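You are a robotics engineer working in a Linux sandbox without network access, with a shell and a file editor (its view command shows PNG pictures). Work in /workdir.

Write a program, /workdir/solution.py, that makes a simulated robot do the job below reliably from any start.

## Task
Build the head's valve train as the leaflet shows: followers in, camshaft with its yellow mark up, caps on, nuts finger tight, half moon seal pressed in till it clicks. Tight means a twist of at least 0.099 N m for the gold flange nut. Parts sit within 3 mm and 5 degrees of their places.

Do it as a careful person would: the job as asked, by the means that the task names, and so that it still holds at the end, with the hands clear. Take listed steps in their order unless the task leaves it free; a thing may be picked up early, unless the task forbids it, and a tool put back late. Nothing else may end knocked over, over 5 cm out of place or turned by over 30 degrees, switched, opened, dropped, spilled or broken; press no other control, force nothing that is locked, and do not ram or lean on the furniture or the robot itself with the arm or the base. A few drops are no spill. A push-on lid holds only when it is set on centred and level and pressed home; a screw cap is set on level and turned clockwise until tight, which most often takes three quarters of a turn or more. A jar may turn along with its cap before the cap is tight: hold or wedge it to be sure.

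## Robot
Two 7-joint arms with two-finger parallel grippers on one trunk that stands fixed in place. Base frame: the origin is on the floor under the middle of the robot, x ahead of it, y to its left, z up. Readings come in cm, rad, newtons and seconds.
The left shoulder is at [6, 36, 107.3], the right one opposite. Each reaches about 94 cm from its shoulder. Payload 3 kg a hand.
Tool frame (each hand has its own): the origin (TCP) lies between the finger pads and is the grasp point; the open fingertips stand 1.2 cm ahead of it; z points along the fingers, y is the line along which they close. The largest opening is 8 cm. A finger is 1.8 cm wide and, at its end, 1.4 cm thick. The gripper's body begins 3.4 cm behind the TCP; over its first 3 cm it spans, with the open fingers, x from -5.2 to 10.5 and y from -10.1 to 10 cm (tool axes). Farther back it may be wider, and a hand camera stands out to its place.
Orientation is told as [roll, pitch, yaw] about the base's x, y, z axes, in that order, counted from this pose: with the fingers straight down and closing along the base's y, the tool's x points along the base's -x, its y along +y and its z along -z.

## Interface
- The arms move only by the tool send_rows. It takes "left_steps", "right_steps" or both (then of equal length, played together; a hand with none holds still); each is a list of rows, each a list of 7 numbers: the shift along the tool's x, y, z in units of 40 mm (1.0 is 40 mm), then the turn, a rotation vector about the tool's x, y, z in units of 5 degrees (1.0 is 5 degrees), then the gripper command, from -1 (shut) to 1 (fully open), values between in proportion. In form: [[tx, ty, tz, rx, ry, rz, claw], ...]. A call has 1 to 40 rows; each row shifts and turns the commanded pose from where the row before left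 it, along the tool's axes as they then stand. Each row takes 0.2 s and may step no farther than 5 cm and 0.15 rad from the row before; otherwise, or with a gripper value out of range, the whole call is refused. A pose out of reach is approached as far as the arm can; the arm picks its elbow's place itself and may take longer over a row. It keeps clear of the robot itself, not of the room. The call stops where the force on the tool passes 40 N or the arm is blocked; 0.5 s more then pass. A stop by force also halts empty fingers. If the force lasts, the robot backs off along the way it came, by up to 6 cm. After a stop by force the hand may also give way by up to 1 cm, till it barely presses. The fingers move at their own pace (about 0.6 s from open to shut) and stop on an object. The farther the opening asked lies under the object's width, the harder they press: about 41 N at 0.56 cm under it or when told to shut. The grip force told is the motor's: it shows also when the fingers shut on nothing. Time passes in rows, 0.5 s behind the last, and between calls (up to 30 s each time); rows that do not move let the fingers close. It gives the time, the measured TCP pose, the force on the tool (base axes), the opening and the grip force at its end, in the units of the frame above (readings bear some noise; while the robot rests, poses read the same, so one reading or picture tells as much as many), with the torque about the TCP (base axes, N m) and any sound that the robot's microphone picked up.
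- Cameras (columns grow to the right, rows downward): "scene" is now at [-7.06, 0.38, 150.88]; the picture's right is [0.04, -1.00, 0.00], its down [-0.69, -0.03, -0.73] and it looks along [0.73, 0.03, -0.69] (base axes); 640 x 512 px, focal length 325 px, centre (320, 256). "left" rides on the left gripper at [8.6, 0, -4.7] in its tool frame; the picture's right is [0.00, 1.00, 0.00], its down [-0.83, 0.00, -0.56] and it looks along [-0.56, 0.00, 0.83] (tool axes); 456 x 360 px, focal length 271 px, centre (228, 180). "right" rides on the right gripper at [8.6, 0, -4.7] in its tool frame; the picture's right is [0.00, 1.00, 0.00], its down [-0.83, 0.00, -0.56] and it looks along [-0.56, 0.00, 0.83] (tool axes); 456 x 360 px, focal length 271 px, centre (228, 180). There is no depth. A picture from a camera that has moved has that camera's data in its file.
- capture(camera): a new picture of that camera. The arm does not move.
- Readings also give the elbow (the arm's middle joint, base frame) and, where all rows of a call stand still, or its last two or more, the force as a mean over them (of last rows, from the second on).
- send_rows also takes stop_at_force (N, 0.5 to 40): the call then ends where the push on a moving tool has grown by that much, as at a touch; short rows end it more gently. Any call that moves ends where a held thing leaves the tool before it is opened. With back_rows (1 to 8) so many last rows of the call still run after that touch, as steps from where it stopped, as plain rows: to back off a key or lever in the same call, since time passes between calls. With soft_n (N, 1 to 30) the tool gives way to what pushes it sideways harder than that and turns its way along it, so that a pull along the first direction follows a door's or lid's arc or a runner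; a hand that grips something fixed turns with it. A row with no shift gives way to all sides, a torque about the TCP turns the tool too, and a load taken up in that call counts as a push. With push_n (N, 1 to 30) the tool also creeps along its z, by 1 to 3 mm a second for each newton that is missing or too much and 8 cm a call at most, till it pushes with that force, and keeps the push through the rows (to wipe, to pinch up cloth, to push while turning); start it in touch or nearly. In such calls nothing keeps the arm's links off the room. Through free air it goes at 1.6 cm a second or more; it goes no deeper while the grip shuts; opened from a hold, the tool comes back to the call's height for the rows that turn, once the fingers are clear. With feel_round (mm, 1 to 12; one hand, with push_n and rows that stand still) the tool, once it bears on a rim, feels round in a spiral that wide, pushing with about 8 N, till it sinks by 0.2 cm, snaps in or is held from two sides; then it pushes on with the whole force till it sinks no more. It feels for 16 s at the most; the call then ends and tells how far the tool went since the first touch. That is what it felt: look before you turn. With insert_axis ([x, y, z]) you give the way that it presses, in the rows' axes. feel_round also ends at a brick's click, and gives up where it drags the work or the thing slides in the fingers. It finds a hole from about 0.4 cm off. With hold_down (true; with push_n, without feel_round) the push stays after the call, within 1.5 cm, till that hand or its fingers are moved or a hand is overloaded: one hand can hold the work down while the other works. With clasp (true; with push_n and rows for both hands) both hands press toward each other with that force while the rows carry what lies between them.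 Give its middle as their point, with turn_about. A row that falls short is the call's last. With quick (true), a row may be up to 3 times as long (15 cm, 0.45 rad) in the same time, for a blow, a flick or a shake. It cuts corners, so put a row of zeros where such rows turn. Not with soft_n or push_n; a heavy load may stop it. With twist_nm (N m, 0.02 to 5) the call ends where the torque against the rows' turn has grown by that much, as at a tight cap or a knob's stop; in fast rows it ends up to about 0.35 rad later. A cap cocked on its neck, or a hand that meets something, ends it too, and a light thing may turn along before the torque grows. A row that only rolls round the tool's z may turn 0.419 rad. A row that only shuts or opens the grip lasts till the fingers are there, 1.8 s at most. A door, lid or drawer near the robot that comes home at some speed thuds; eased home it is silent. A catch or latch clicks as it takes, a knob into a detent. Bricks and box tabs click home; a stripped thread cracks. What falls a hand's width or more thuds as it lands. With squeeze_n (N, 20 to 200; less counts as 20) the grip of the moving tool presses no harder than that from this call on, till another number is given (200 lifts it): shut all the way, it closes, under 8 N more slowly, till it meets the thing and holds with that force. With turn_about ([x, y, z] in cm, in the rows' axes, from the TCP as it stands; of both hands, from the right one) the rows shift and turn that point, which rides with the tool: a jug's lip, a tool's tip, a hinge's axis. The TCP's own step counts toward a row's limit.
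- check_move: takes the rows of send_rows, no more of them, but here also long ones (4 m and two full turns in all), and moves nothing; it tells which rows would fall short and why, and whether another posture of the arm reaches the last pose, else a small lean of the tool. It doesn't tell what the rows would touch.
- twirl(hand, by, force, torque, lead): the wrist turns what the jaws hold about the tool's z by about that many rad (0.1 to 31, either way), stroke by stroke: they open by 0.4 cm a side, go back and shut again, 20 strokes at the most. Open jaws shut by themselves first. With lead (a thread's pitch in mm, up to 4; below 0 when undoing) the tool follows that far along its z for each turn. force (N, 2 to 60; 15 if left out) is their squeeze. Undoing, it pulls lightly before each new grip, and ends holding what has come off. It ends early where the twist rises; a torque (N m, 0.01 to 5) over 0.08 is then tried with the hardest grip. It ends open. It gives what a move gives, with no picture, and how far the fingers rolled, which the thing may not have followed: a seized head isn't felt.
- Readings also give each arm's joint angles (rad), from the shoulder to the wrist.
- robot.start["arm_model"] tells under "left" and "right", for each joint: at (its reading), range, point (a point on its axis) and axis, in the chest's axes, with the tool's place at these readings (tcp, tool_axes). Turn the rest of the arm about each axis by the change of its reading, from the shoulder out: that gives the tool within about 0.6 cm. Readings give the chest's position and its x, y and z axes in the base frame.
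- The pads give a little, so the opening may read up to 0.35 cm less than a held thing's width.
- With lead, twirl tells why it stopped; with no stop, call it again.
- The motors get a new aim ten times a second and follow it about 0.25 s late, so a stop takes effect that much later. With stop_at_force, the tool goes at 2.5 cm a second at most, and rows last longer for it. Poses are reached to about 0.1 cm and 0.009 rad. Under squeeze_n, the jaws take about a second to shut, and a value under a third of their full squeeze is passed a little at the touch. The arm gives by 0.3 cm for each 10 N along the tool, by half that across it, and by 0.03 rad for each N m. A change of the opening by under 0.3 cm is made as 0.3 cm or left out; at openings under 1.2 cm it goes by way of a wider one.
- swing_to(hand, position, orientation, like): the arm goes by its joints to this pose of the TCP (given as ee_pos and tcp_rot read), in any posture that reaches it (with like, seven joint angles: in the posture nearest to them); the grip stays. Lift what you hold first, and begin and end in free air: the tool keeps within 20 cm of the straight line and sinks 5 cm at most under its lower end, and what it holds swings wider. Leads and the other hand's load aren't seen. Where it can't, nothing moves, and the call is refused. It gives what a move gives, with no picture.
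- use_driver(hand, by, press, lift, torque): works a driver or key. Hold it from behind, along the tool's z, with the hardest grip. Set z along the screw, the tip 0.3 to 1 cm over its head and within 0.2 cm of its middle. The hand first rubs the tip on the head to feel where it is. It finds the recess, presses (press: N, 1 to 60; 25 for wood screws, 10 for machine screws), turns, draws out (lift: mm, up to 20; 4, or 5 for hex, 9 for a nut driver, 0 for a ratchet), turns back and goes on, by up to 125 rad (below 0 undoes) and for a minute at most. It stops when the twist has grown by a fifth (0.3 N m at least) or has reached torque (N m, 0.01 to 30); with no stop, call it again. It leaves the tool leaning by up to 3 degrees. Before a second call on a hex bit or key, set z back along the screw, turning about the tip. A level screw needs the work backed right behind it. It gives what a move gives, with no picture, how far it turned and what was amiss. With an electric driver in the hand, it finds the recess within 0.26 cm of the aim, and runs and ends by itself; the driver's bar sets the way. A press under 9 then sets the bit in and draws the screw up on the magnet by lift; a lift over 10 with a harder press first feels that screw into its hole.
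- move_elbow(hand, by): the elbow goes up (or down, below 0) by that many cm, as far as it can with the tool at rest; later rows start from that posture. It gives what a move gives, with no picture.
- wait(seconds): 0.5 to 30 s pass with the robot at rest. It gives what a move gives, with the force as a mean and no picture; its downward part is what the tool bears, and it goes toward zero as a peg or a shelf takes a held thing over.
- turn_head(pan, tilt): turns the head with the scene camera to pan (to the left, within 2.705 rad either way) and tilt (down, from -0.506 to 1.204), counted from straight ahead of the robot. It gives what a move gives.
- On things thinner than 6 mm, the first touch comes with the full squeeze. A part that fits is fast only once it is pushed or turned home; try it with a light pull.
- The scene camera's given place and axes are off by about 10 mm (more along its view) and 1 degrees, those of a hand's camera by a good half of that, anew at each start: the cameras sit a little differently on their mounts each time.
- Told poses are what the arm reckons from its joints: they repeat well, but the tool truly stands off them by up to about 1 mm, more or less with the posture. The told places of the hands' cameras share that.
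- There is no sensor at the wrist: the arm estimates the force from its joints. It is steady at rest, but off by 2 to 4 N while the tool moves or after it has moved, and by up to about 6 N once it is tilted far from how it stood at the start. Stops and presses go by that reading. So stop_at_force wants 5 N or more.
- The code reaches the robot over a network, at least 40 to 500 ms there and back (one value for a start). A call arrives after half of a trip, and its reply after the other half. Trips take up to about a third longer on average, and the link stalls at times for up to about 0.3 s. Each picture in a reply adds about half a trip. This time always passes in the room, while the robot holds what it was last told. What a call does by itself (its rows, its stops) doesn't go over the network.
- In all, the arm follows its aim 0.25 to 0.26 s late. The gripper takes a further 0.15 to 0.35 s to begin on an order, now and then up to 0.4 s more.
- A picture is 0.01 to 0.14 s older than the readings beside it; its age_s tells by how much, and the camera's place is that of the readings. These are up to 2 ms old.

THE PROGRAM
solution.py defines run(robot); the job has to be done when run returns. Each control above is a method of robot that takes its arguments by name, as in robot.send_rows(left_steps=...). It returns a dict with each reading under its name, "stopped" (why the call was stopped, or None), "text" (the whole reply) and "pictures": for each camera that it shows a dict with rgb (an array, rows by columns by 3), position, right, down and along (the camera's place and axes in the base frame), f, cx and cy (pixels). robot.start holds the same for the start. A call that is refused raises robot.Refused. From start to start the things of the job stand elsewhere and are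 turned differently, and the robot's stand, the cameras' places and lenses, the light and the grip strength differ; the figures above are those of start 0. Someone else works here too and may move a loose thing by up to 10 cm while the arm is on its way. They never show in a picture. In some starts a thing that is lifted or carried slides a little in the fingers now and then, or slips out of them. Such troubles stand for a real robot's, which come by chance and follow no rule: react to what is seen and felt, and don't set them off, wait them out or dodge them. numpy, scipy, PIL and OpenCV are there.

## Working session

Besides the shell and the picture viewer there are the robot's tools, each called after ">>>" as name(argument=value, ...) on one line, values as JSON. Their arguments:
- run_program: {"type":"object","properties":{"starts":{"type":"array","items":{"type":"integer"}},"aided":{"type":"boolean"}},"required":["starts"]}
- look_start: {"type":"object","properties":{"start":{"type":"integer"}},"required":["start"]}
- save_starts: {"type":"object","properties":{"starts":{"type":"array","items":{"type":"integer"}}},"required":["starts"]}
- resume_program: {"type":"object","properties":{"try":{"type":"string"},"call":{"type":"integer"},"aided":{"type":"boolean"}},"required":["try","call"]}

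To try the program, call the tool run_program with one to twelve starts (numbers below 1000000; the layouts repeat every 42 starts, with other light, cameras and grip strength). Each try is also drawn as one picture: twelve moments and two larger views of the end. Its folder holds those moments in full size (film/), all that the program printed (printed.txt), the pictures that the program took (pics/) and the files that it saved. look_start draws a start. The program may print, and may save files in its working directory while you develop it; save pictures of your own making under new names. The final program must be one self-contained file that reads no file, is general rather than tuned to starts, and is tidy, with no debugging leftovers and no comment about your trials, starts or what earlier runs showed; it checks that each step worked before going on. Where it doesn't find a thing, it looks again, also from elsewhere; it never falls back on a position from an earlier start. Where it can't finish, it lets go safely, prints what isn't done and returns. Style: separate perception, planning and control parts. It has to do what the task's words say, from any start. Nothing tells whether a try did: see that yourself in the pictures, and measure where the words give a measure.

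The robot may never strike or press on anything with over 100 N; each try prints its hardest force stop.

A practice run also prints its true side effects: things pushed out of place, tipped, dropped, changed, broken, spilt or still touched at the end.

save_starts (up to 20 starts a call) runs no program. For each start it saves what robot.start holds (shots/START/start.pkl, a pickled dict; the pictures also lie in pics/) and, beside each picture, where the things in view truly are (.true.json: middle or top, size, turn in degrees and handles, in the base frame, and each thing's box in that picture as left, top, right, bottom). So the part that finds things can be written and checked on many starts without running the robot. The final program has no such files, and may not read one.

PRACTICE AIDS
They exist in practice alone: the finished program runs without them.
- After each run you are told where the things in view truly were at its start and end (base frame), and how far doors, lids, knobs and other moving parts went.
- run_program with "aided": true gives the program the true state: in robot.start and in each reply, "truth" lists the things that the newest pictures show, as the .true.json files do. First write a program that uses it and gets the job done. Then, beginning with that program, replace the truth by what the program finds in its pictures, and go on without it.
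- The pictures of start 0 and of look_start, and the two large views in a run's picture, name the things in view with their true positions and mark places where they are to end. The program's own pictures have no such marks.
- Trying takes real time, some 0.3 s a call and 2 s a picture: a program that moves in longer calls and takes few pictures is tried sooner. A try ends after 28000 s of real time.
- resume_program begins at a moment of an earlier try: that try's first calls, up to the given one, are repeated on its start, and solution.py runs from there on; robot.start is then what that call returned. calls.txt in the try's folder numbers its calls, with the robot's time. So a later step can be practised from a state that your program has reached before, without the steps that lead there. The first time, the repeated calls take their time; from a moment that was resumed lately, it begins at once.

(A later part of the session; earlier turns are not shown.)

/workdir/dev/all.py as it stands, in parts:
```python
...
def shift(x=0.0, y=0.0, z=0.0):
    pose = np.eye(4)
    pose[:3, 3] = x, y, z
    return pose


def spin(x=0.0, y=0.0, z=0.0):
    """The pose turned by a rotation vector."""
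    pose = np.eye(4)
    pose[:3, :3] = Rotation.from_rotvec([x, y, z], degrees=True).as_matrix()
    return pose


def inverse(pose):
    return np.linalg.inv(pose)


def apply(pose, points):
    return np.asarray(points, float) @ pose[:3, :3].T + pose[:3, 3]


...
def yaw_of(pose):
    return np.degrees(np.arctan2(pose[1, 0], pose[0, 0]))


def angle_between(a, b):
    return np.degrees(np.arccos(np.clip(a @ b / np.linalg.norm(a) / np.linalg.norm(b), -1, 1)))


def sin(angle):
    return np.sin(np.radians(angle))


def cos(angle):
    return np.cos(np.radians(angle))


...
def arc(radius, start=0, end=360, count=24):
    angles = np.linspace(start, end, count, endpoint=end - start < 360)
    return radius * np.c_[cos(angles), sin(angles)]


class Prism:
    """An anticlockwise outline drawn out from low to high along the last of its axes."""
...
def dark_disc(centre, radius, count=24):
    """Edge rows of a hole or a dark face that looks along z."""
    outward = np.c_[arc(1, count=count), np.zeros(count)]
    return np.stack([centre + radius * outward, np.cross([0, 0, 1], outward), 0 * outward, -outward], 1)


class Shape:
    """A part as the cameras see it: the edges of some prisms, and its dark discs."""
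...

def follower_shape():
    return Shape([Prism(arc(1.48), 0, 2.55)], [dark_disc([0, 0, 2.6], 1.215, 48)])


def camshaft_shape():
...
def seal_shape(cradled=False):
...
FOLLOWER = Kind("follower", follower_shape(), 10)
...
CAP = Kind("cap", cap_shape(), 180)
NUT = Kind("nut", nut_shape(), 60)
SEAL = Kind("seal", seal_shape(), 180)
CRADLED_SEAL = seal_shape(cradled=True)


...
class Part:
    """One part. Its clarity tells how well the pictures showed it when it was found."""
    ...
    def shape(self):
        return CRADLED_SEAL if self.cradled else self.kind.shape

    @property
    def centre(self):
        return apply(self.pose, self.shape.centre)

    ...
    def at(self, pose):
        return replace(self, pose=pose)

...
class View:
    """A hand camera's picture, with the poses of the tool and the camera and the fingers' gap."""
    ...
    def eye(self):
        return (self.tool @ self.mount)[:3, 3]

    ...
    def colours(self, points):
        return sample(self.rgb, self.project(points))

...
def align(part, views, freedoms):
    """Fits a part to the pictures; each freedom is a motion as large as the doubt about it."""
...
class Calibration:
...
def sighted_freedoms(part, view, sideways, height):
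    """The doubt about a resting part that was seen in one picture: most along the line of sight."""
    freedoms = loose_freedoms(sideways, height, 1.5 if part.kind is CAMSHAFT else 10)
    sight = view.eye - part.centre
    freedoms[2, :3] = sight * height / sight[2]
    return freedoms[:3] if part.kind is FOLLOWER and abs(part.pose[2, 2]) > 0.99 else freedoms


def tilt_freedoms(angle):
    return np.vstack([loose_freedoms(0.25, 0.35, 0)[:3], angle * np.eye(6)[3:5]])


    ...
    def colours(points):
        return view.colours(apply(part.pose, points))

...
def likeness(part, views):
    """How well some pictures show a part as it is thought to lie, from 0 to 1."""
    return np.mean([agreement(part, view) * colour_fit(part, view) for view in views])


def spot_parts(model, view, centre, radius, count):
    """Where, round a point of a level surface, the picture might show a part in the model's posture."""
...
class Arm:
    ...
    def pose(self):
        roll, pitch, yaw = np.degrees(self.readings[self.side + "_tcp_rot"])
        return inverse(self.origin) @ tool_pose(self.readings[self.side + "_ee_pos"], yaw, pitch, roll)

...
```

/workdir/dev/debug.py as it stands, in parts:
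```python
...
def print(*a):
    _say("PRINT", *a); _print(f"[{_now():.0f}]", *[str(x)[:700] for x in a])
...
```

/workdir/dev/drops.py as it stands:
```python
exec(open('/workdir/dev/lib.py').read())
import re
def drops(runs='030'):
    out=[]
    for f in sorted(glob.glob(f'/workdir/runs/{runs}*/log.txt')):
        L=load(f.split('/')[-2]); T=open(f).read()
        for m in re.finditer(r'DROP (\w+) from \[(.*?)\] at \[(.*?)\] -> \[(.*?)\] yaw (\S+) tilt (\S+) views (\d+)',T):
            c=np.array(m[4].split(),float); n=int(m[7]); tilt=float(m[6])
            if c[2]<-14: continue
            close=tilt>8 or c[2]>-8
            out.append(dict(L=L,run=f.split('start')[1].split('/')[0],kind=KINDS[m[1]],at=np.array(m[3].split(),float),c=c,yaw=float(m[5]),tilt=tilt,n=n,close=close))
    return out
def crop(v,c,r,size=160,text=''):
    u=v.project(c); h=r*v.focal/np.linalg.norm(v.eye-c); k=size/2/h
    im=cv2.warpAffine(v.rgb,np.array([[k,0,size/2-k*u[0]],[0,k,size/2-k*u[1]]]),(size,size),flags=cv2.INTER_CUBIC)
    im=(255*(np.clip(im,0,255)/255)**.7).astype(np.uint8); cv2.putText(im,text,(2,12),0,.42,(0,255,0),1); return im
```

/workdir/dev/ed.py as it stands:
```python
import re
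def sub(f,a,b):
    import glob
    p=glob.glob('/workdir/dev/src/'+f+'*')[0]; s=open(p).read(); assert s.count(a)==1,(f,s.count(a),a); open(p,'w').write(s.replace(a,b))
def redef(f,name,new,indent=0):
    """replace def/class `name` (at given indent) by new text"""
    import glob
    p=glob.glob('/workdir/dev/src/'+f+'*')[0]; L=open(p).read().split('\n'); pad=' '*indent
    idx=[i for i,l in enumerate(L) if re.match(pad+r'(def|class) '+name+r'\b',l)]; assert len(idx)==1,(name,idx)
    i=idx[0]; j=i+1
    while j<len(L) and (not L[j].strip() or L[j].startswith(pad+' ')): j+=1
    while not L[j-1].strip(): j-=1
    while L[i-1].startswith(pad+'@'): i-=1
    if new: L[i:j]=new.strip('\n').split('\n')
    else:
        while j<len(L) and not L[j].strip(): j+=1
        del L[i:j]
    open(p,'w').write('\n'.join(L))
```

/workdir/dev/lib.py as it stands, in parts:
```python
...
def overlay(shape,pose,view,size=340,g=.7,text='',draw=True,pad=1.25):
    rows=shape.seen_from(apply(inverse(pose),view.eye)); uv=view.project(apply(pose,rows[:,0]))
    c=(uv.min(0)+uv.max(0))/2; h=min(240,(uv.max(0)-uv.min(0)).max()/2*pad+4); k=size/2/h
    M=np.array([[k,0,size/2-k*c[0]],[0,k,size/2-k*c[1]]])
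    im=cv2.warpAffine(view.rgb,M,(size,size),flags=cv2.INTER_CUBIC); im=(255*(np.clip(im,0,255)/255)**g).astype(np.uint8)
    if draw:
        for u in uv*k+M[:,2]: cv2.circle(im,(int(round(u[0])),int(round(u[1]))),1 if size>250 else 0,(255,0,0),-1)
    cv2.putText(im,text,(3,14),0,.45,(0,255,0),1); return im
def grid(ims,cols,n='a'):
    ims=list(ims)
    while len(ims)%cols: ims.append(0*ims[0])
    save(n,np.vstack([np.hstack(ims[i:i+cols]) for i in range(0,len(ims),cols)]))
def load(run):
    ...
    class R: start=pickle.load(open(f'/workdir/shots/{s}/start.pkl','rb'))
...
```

```bash
cd /workdir; cat > /tmp/t.py <<'E'
exec(open('/workdir/dev/drops.py').read())
import time
D=drops()
TILTS={FOLLOWER:(0,35,65,90,115,145,180),NUT:(0,90,180),CAP:(0,90,180),SEAL:(0,90,180)}
def identify(k,c,views,rng):
    out=[]
    for tilt in TILTS[k]:
        m=Part(k,spin(x=tilt))
        for p in spot_parts(m,views[0],c-[0,0,m.centre[2]-m.foot],1.2,2):
            p=align(p,views,sighted_freedoms(p,views[0],0.35,1.6))
            q=align(p,views,tilt_freedoms(20))
            for x in (p,q): x.clarity=likeness(x,views); x.t=tilt; out.append(x)
    return sorted(out,key=lambda p:-p.clarity)
tl=lambda p:np.degrees(np.arccos(np.clip(p.pose[2,2],-1,1)))
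ims=[]; rng=np.random.default_rng(0)
for i,d in enumerate(D):
    if not d['close'] or i%2!=int(sys.argv[1]): continue
    V=d['L']['V']; views=[V[d['n']+1],V[d['n']+2]]; k=d['kind']; t0=time.time()
    f=identify(k,d['c']+rng.uniform(-1,1,3)*[.4,.4,1],views,rng)
    if not f: print(i,'none'); continue
    other=[p for p in f if angle_between(p.pose[:3,2],f[0].pose[:3,2])>30][:2]
    print(i,k.name,f"t{d['tilt']:.0f} |",f"{f[0].clarity:.2f} t{tl(f[0]):.0f} err{np.linalg.norm(f[0].centre-d['c']):.2f}",[f"{likeness(f[0],[v]):.2f}" for v in views],'| next',[f"{p.clarity:.2f} t{tl(p):.0f}" for p in other],f"{time.time()-t0:.0f}s",flush=True)
    if k is FOLLOWER: ims+= [overlay(k.shape,f[0].pose,v,200,text=str(i)) for v in views]
pickle.dump(ims,open(f'/tmp/i{sys.argv[1]}.pkl','wb'))
E
(python /tmp/t.py 0 > /tmp/a.txt & python /tmp/t.py 1 > /tmp/b.txt; wait); sort -n /tmp/a.txt /tmp/b.txt | tr -d "'"; python - <<'E'
exec(open('/workdir/dev/lib.py').read())
grid(pickle.load(open('/tmp/i0.pkl','rb'))+pickle.load(open('/tmp/i1.pkl','rb')),8)
E
```

```text
2 follower t0 | 0.59 t3 err0.10 [0.62, 0.56] | next [0.50 t179, 0.50 t180] 3s
3 follower t90 | 0.22 t166 err0.58 [0.22, 0.22] | next [0.19 t65, 0.19 t91] 3s
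5 nut t180 | 0.69 t180 err0.07 [0.72, 0.66] | next [0.45 t14, 0.38 t0] 1s
7 nut t90 | 0.40 t85 err0.12 [0.38, 0.42] | next [0.09 t180, 0.09 t170] 1s
8 cap t162 | 0.44 t10 err0.25 [0.43, 0.46] | next [0.41 t160, 0.31 t180] 3s
10 cap t26 | 0.61 t19 err0.18 [0.57, 0.65] | next [0.24 t103, 0.21 t170] 2s
12 follower t90 | 0.17 t65 err0.39 [0.23, 0.11] | next [0.15 t145, 0.14 t154] 3s
13 follower t42 | 0.52 t41 err0.21 [0.52, 0.51] | next [0.48 t132, 0.46 t132] 3s
16 follower t20 | 0.40 t17 err0.15 [0.53, 0.27] | next [0.31 t148, 0.29 t167] 3s
19 follower t71 | 0.24 t89 err1.13 [0.31, 0.16] | next [0.21 t157, 0.21 t62] 3s
20 follower t104 | 0.34 t103 err0.08 [0.38, 0.30] | next [0.21 t161, 0.20 t132] 3s
23 nut t0 | 0.33 t3 err0.10 [0.32, 0.35] | next [0.32 t180, 0.29 t160] 1s
24 nut t0 | 0.23 t11 err0.87 [0.47, 0.00] | next [0.20 t180, 0.18 t168] 1s
26 seal t64 | 0.34 t92 err0.72 [0.51, 0.18] | next [0.13 t165, 0.12 t24] 2s
27 follower t90 | 0.30 t90 err0.22 [0.27, 0.32] | next [0.23 t72, 0.21 t65] 3s
32 nut t0 | 0.42 t171 err0.16 [0.43, 0.41] | next [0.23 t5, 0.23 t0] 1s
33 nut t180 | 0.65 t172 err0.16 [0.65, 0.65] | next [0.43 t14, 0.33 t0] 1s
34 nut t90 | 0.12 t174 err1.10 [0.24, 0.00] | next [0.11 t10, 0.10 t0] 1s
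35 nut t0 | 0.53 t1 err0.11 [0.52, 0.54] | next [0.40 t173, 0.39 t180] 1s
37 cap t180 | 0.55 t2 err0.13 [0.50, 0.61] | next [0.52 t178, 0.45 t180] 3s
39 follower t0 | 0.57 t3 err0.12 [0.55, 0.59] | next [0.44 t171, 0.43 t180] 3s
40 follower t137 | 0.44 t138 err0.18 [0.54, 0.33] | next [0.26 t85, 0.22 t90] 3s
42 follower t180 | 0.44 t180 err0.15 [0.55, 0.32] | next [0.30 t145, 0.23 t116] 3s
43 follower t90 | 0.32 t90 err0.81 [0.31, 0.33] | next [0.31 t65, 0.30 t104] 3s
46 nut t180 | 0.49 t175 err0.11 [0.43, 0.56] | next [0.33 t14, 0.28 t0] 1s
48 cap t23 | 0.33 t9 err0.96 [0.42, 0.24] | next [0.18 t173, 0.17 t99] 3s
49 cap t0 | 0.22 t173 err0.43 [0.16, 0.28] | next [0.13 t14, 0.12 t89] 3s
51 follower t133 | 0.41 t134 err0.03 [0.43, 0.39] | next [0.29 t43, 0.28 t115] 3s
52 follower t180 | 0.45 t177 err0.08 [0.51, 0.38] | next [0.30 t148, 0.28 t145] 2s
```

View /workdir/view/a.png

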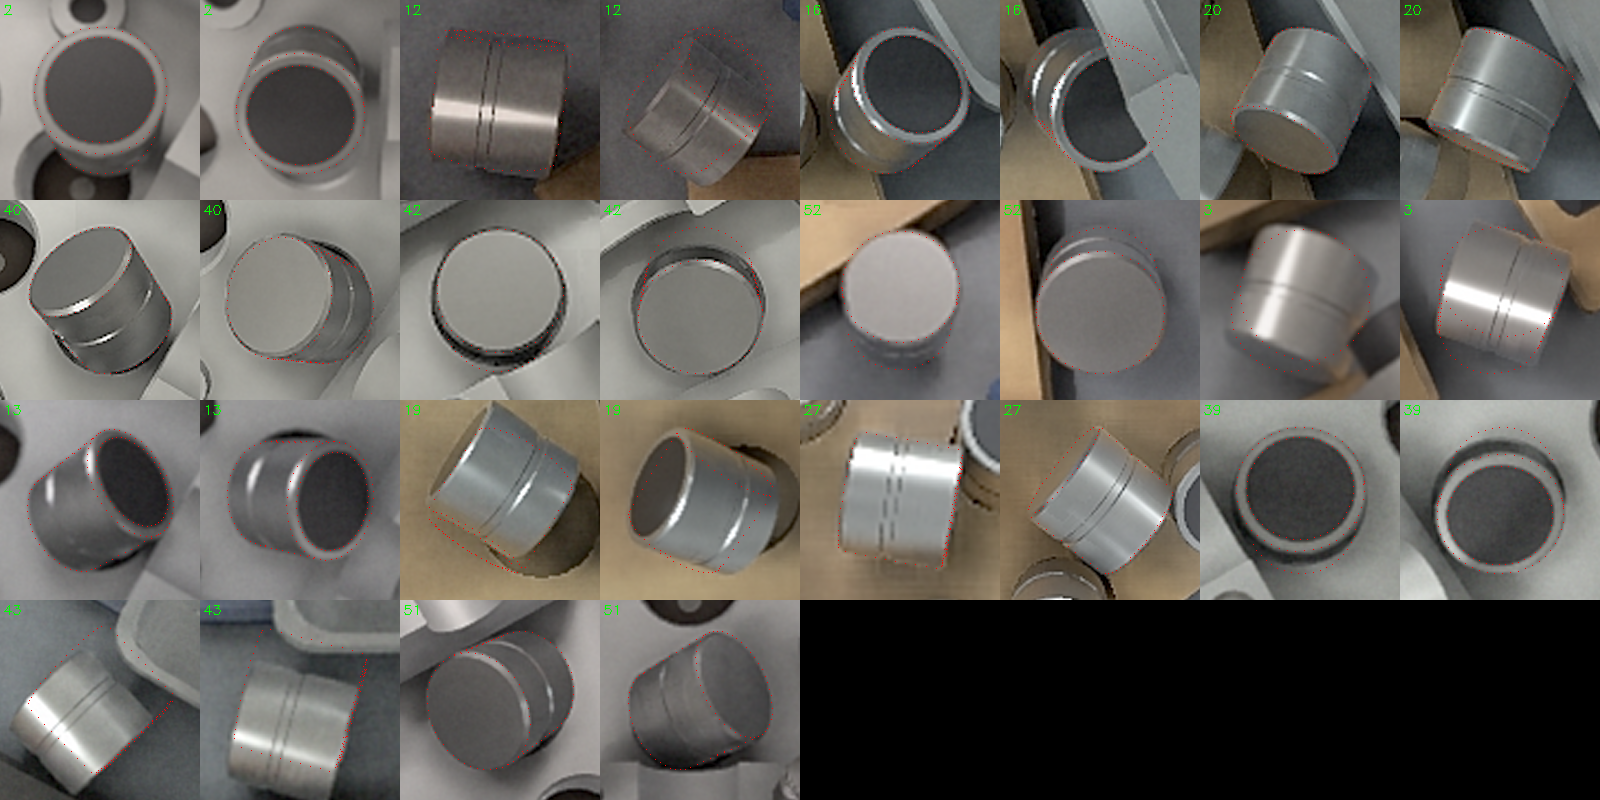

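```bash
cd /workdir; cat > /tmp/t.py <<'E'
exec(open('/workdir/dev/drops.py').read())
D=drops(); ims=[]
for i,tilt in ((20,104),(51,134),(40,138),(13,42),(27,90)):
    d=D[i]; V=d['L']['V']; views=[V[d['n']+1],V[d['n']+2]]; k=FOLLOWER; best=None
    for yaw in range(0,360,15):
        p=Part(k,shift(*d['c'])@spin(z=yaw)@spin(x=tilt)@shift(*-k.shape.centre)); p=align(p,views,np.diag([.2,.2,.2,8,8,8])); p.clarity=likeness(p,views)
        if best is None or p.clarity>best.clarity: best=p
    for v in views:
        e=apply(inverse(best.pose),v.eye); a0=np.degrees(np.arctan2(e[1],e[0]))
        A,Z=np.meshgrid(a0+np.linspace(-60,60,120),np.arange(2.8,-0.21,-0.01))
        im=v.colours(apply(best.pose,np.stack([1.49*cos(A),1.49*sin(A),Z],-1))); im=255*(im/255)**.7
        for z in np.arange(0,2.6,.5): im[int(round((2.8-z)*100)),:8]=(255,0,0)
        ims.append(im); g=im[:,30:90].mean((1,2)); hp=g-gaussian_filter1d(g,8); o=np.argsort(hp[60:240])[:40]+60
        loc=[j for j in o if hp[j]==hp[j-6:j+7].min()][:3]; print(i,round(best.clarity,2),[round(2.8-j/100,2) for j in loc])
grid(ims,10)
E
python /tmp/t.py
```

```text
20 0.34 [np.float64(1.41), np.float64(1.21), np.float64(1.06)]
20 0.34 [np.float64(1.07), np.float64(1.32), np.float64(0.88)]
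51 0.42 [np.float64(0.93), np.float64(1.28)]
51 0.42 [np.float64(1.24), np.float64(0.76), np.float64(1.01)]
40 0.45 [np.float64(1.05), np.float64(1.26), np.float64(0.43)]
40 0.45 [np.float64(0.88), np.float64(1.21), np.float64(2.06)]
13 0.52 [np.float64(1.24), np.float64(0.85), np.float64(1.58)]
13 0.52 [np.float64(1.28), np.float64(0.77)]
27 0.3 [np.float64(1.0), np.float64(1.25), np.float64(1.77)]
27 0.3 [np.float64(1.19), np.float64(0.94), np.float64(0.68)]
```

View /workdir/view/a.png

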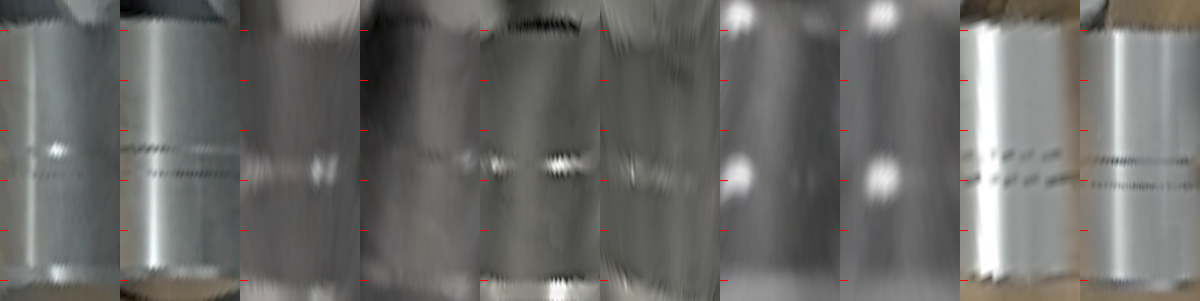

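```bash
cd /workdir; cat > /tmp/e.py <<'E'
exec(open('/workdir/dev/ed.py').read())
redef('b_','follower_shape','''
def follower_shape(lying=False):
    """The groove round its waist shows only when it lies."""
    groove = [Prism(arc(1.48), 1.0, 1.25)] if lying else []
    return Shape([Prism(arc(1.48), 0, 2.55)] + groove, [dark_disc([0, 0, 2.6], 1.215, 48)])
''')
sub('b_','CRADLED_SEAL = seal_shape(cradled=True)\n','CRADLED_SEAL, LYING_FOLLOWER = seal_shape(cradled=True), follower_shape(lying=True)\n')
sub('b_','''        return CRADLED_SEAL if self.cradled else self.kind.shape
''','''        if self.kind is FOLLOWER and abs(self.pose[2, 2]) < 0.6:
            return LYING_FOLLOWER
        return CRADLED_SEAL if self.cradled else self.kind.shape
''')
E
python /tmp/e.py; cat > /tmp/t.py <<'E'
exec(open('/workdir/dev/drops.py').read())
import time
D=drops()
TILTS={FOLLOWER:(0,35,65,90,115,145,180),NUT:(0,90,180),CAP:(0,90,180),SEAL:(0,90,180)}
def identify(k,c,views,rng):
    out=[]
    for tilt in TILTS[k]:
        m=Part(k,spin(x=tilt))
        for v in views:
          for p in spot_parts(m,v,c-[0,0,m.centre[2]-m.foot],1.2,1):
            p=align(p,views,sighted_freedoms(p,v,0.35,1.6)); p.clarity=likeness(p,views); out.append(p)
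    out.sort(key=lambda p:-p.clarity)
    for p in out[:4]:
        for turn in (np.eye(4),spin(x=180)):
            q=p.at(p.pose@shift(*p.shape.centre)@turn@shift(*-p.shape.centre))
            q=align(q,views,np.diag([.3,.3,.4,18,18,8])); q=align(q,views,np.diag([.15,.15,.25,6,6,6])); q.clarity=likeness(q,views); out.append(q)
    return sorted(out,key=lambda p:-p.clarity)
tl=lambda p:np.degrees(np.arccos(np.clip(p.pose[2,2],-1,1)))
ims=[]; rng=np.random.default_rng(0)
for i,d in enumerate(D):
    if not d['close'] or i%2!=int(sys.argv[1]) or d['kind'] is not FOLLOWER: continue
    V=d['L']['V']; views=[V[d['n']+1],V[d['n']+2]]; k=d['kind']; t0=time.time()
    f=identify(k,d['c']+rng.uniform(-1,1,3)*[.4,.4,1],views,rng)
    other=[p for p in f if angle_between(p.pose[:3,2],f[0].pose[:3,2])>30][:2]
    fake=[identify(k,d['c']+o,views,rng)[:1] for o in ([4,0,0],[0,4,0],[0,-4,0])]
    print(i,k.name,f"t{d['tilt']:.0f} |",f"{f[0].clarity:.2f} t{tl(f[0]):.0f} err{np.linalg.norm(f[0].centre-d['c']):.2f}",[f"{likeness(f[0],[v]):.2f}" for v in views],'| next',[f"{p.clarity:.2f} t{tl(p):.0f}" for p in other],'fake',[f"{p[0].clarity:.2f}/{np.linalg.norm(p[0].centre-d['c']):.0f}" for p in fake if p],f"{time.time()-t0:.0f}s",flush=True)
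    if 60<d['tilt']<120: ims+= [overlay(f[0].shape,f[0].pose,v,260,text=str(i)) for v in views]
pickle.dump(ims,open(f'/tmp/i{sys.argv[1]}.pkl','wb'))
E
(python /tmp/t.py 0 > /tmp/a.txt & python /tmp/t.py 1 > /tmp/b.txt; wait); sort -n /tmp/a.txt /tmp/b.txt | tr -d "'"; python - <<'E'
exec(open('/workdir/dev/lib.py').read())
grid(pickle.load(open('/tmp/i0.pkl','rb'))+pickle.load(open('/tmp/i1.pkl','rb')),6)
E
```

```text
2 follower t0 | 0.59 t3 err0.10 [0.62, 0.56] | next [0.51 t180, 0.50 t179] fake [0.15/3, 0.39/6, 0.31/6] 27s
3 follower t90 | 0.21 t83 err0.19 [0.17, 0.26] | next [0.20 t115, 0.20 t143] fake [0.14/3, 0.59/5, 0.18/4] 29s
12 follower t90 | 0.19 t104 err1.06 [0.25, 0.12] | next [0.17 t65, 0.17 t65] fake [0.10/5, 0.05/5, 0.11/4] 28s
13 follower t42 | 0.52 t40 err0.20 [0.52, 0.51] | next [0.49 t132, 0.48 t132] fake [0.18/5, 0.39/5, 0.27/6] 28s
16 follower t20 | 0.41 t16 err0.13 [0.54, 0.27] | next [0.31 t158, 0.30 t159] fake [0.19/4, 0.64/4, 0.15/4] 28s
19 follower t71 | 0.47 t70 err0.10 [0.41, 0.53] | next [0.35 t109, 0.33 t110] fake [0.56/5, 0.00/5, 0.24/5] 28s
20 follower t104 | 0.25 t73 err0.11 [0.24, 0.27] | next [0.23 t89, 0.23 t90] fake [0.57/6, 0.26/4, 0.15/5] 29s
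27 follower t90 | 0.25 t72 err0.67 [0.20, 0.29] | next [0.24 t65, 0.23 t89] fake [0.58/4, 0.62/5, 0.10/4] 29s
39 follower t0 | 0.58 t3 err0.10 [0.58, 0.58] | next [0.45 t172, 0.45 t172] fake [0.17/4, 0.37/5, 0.41/4] 27s
40 follower t137 | 0.45 t138 err0.19 [0.54, 0.35] | next [0.27 t40, 0.26 t38] fake [0.19/5, 0.39/5, 0.47/6] 27s
42 follower t180 | 0.44 t180 err0.14 [0.56, 0.32] | next [0.31 t145, 0.30 t149] fake [0.29/5, 0.11/5, 0.32/5] 28s
43 follower t90 | 0.34 t110 err1.28 [0.30, 0.37] | next [0.29 t89, 0.29 t89] fake [0.20/3, 0.23/5, 0.14/5] 28s
51 follower t133 | 0.41 t130 err0.06 [0.42, 0.39] | next [0.31 t44, 0.30 t43] fake [0.17/5, 0.53/6, 0.45/5] 28s
52 follower t180 | 0.45 t172 err0.21 [0.44, 0.46] | next [0.28 t145, 0.27 t145] fake [0.18/4, 0.00/4, 0.15/5] 29s
```

View /workdir/view/a.png

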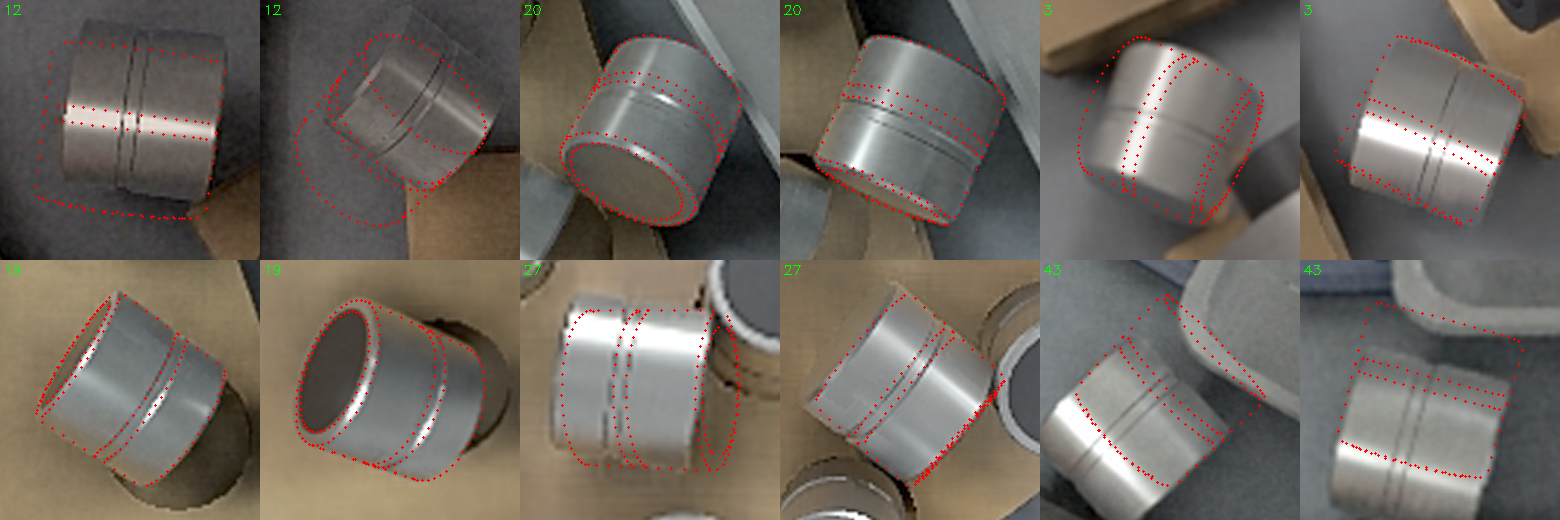

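```bash
cd /workdir; cat > /tmp/e.py <<'E'
exec(open('/workdir/dev/ed.py').read())
redef('b_','follower_shape','''
def follower_shape():
    return Shape([Prism(arc(1.48), 0, 2.55)], [dark_disc([0, 0, 2.6], 1.215, 48)])
''')
sub('b_','CRADLED_SEAL, LYING_FOLLOWER = seal_shape(cradled=True), follower_shape(lying=True)\n','CRADLED_SEAL = seal_shape(cradled=True)\n')
sub('b_','''        if self.kind is FOLLOWER and abs(self.pose[2, 2]) < 0.6:
            return LYING_FOLLOWER
''','')
E
python /tmp/e.py; cat > /tmp/t.py <<'E'
exec(open('/workdir/dev/drops.py').read())
D=drops(); ims=[]
for i in (3,12,27,43):
    d=D[i]; V=d['L']['V']; views=[V[d['n']+1],V[d['n']+2]]; k=FOLLOWER; R=[]
    for yaw in range(0,360,15):
        p=Part(k,shift(*d['c'])@spin(z=yaw)@spin(x=90)@shift(*-k.shape.centre)); p=align(p,views,np.diag([.15,.15,.15,0,0,8])[[0,1,2,5]]); p.clarity=likeness(p,views); R.append(p)
    R.sort(key=lambda p:-p.clarity); print(i,[(round(p.clarity,2),round(yaw_of(p.pose))) for p in R[:5]])
    ims+=[overlay(k.shape,R[0].pose,v,260,text=str(i)) for v in views]
    for v in views:
        e=np.abs(v.edges)*255; w=View({'rgb':np.dstack([e]*3),'f':v.focal,'cx':228,'cy':180},v.tool,v.mount,8); ims.append(overlay(k.shape,R[0].pose,w,260,g=1,draw=False))
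grid(ims,4)
E
python /tmp/t.py
```

```text
3 [(np.float64(0.33), -51), (np.float64(0.32), -50), (np.float64(0.3), 129), (np.float64(0.3), 129), (np.float64(0.23), 136)]
12 [(np.float64(0.21), -38), (np.float64(0.21), -39), (np.float64(0.2), 141), (np.float64(0.2), 141), (np.float64(0.15), -46)]
27 [(np.float64(0.3), 19), (np.float64(0.3), 18), (np.float64(0.26), 15), (np.float64(0.26), -162), (np.float64(0.26), -162)]
43 [(np.float64(0.39), 73), (np.float64(0.38), 74), (np.float64(0.32), -107), (np.float64(0.31), -107), (np.float64(0.31), -104)]
```

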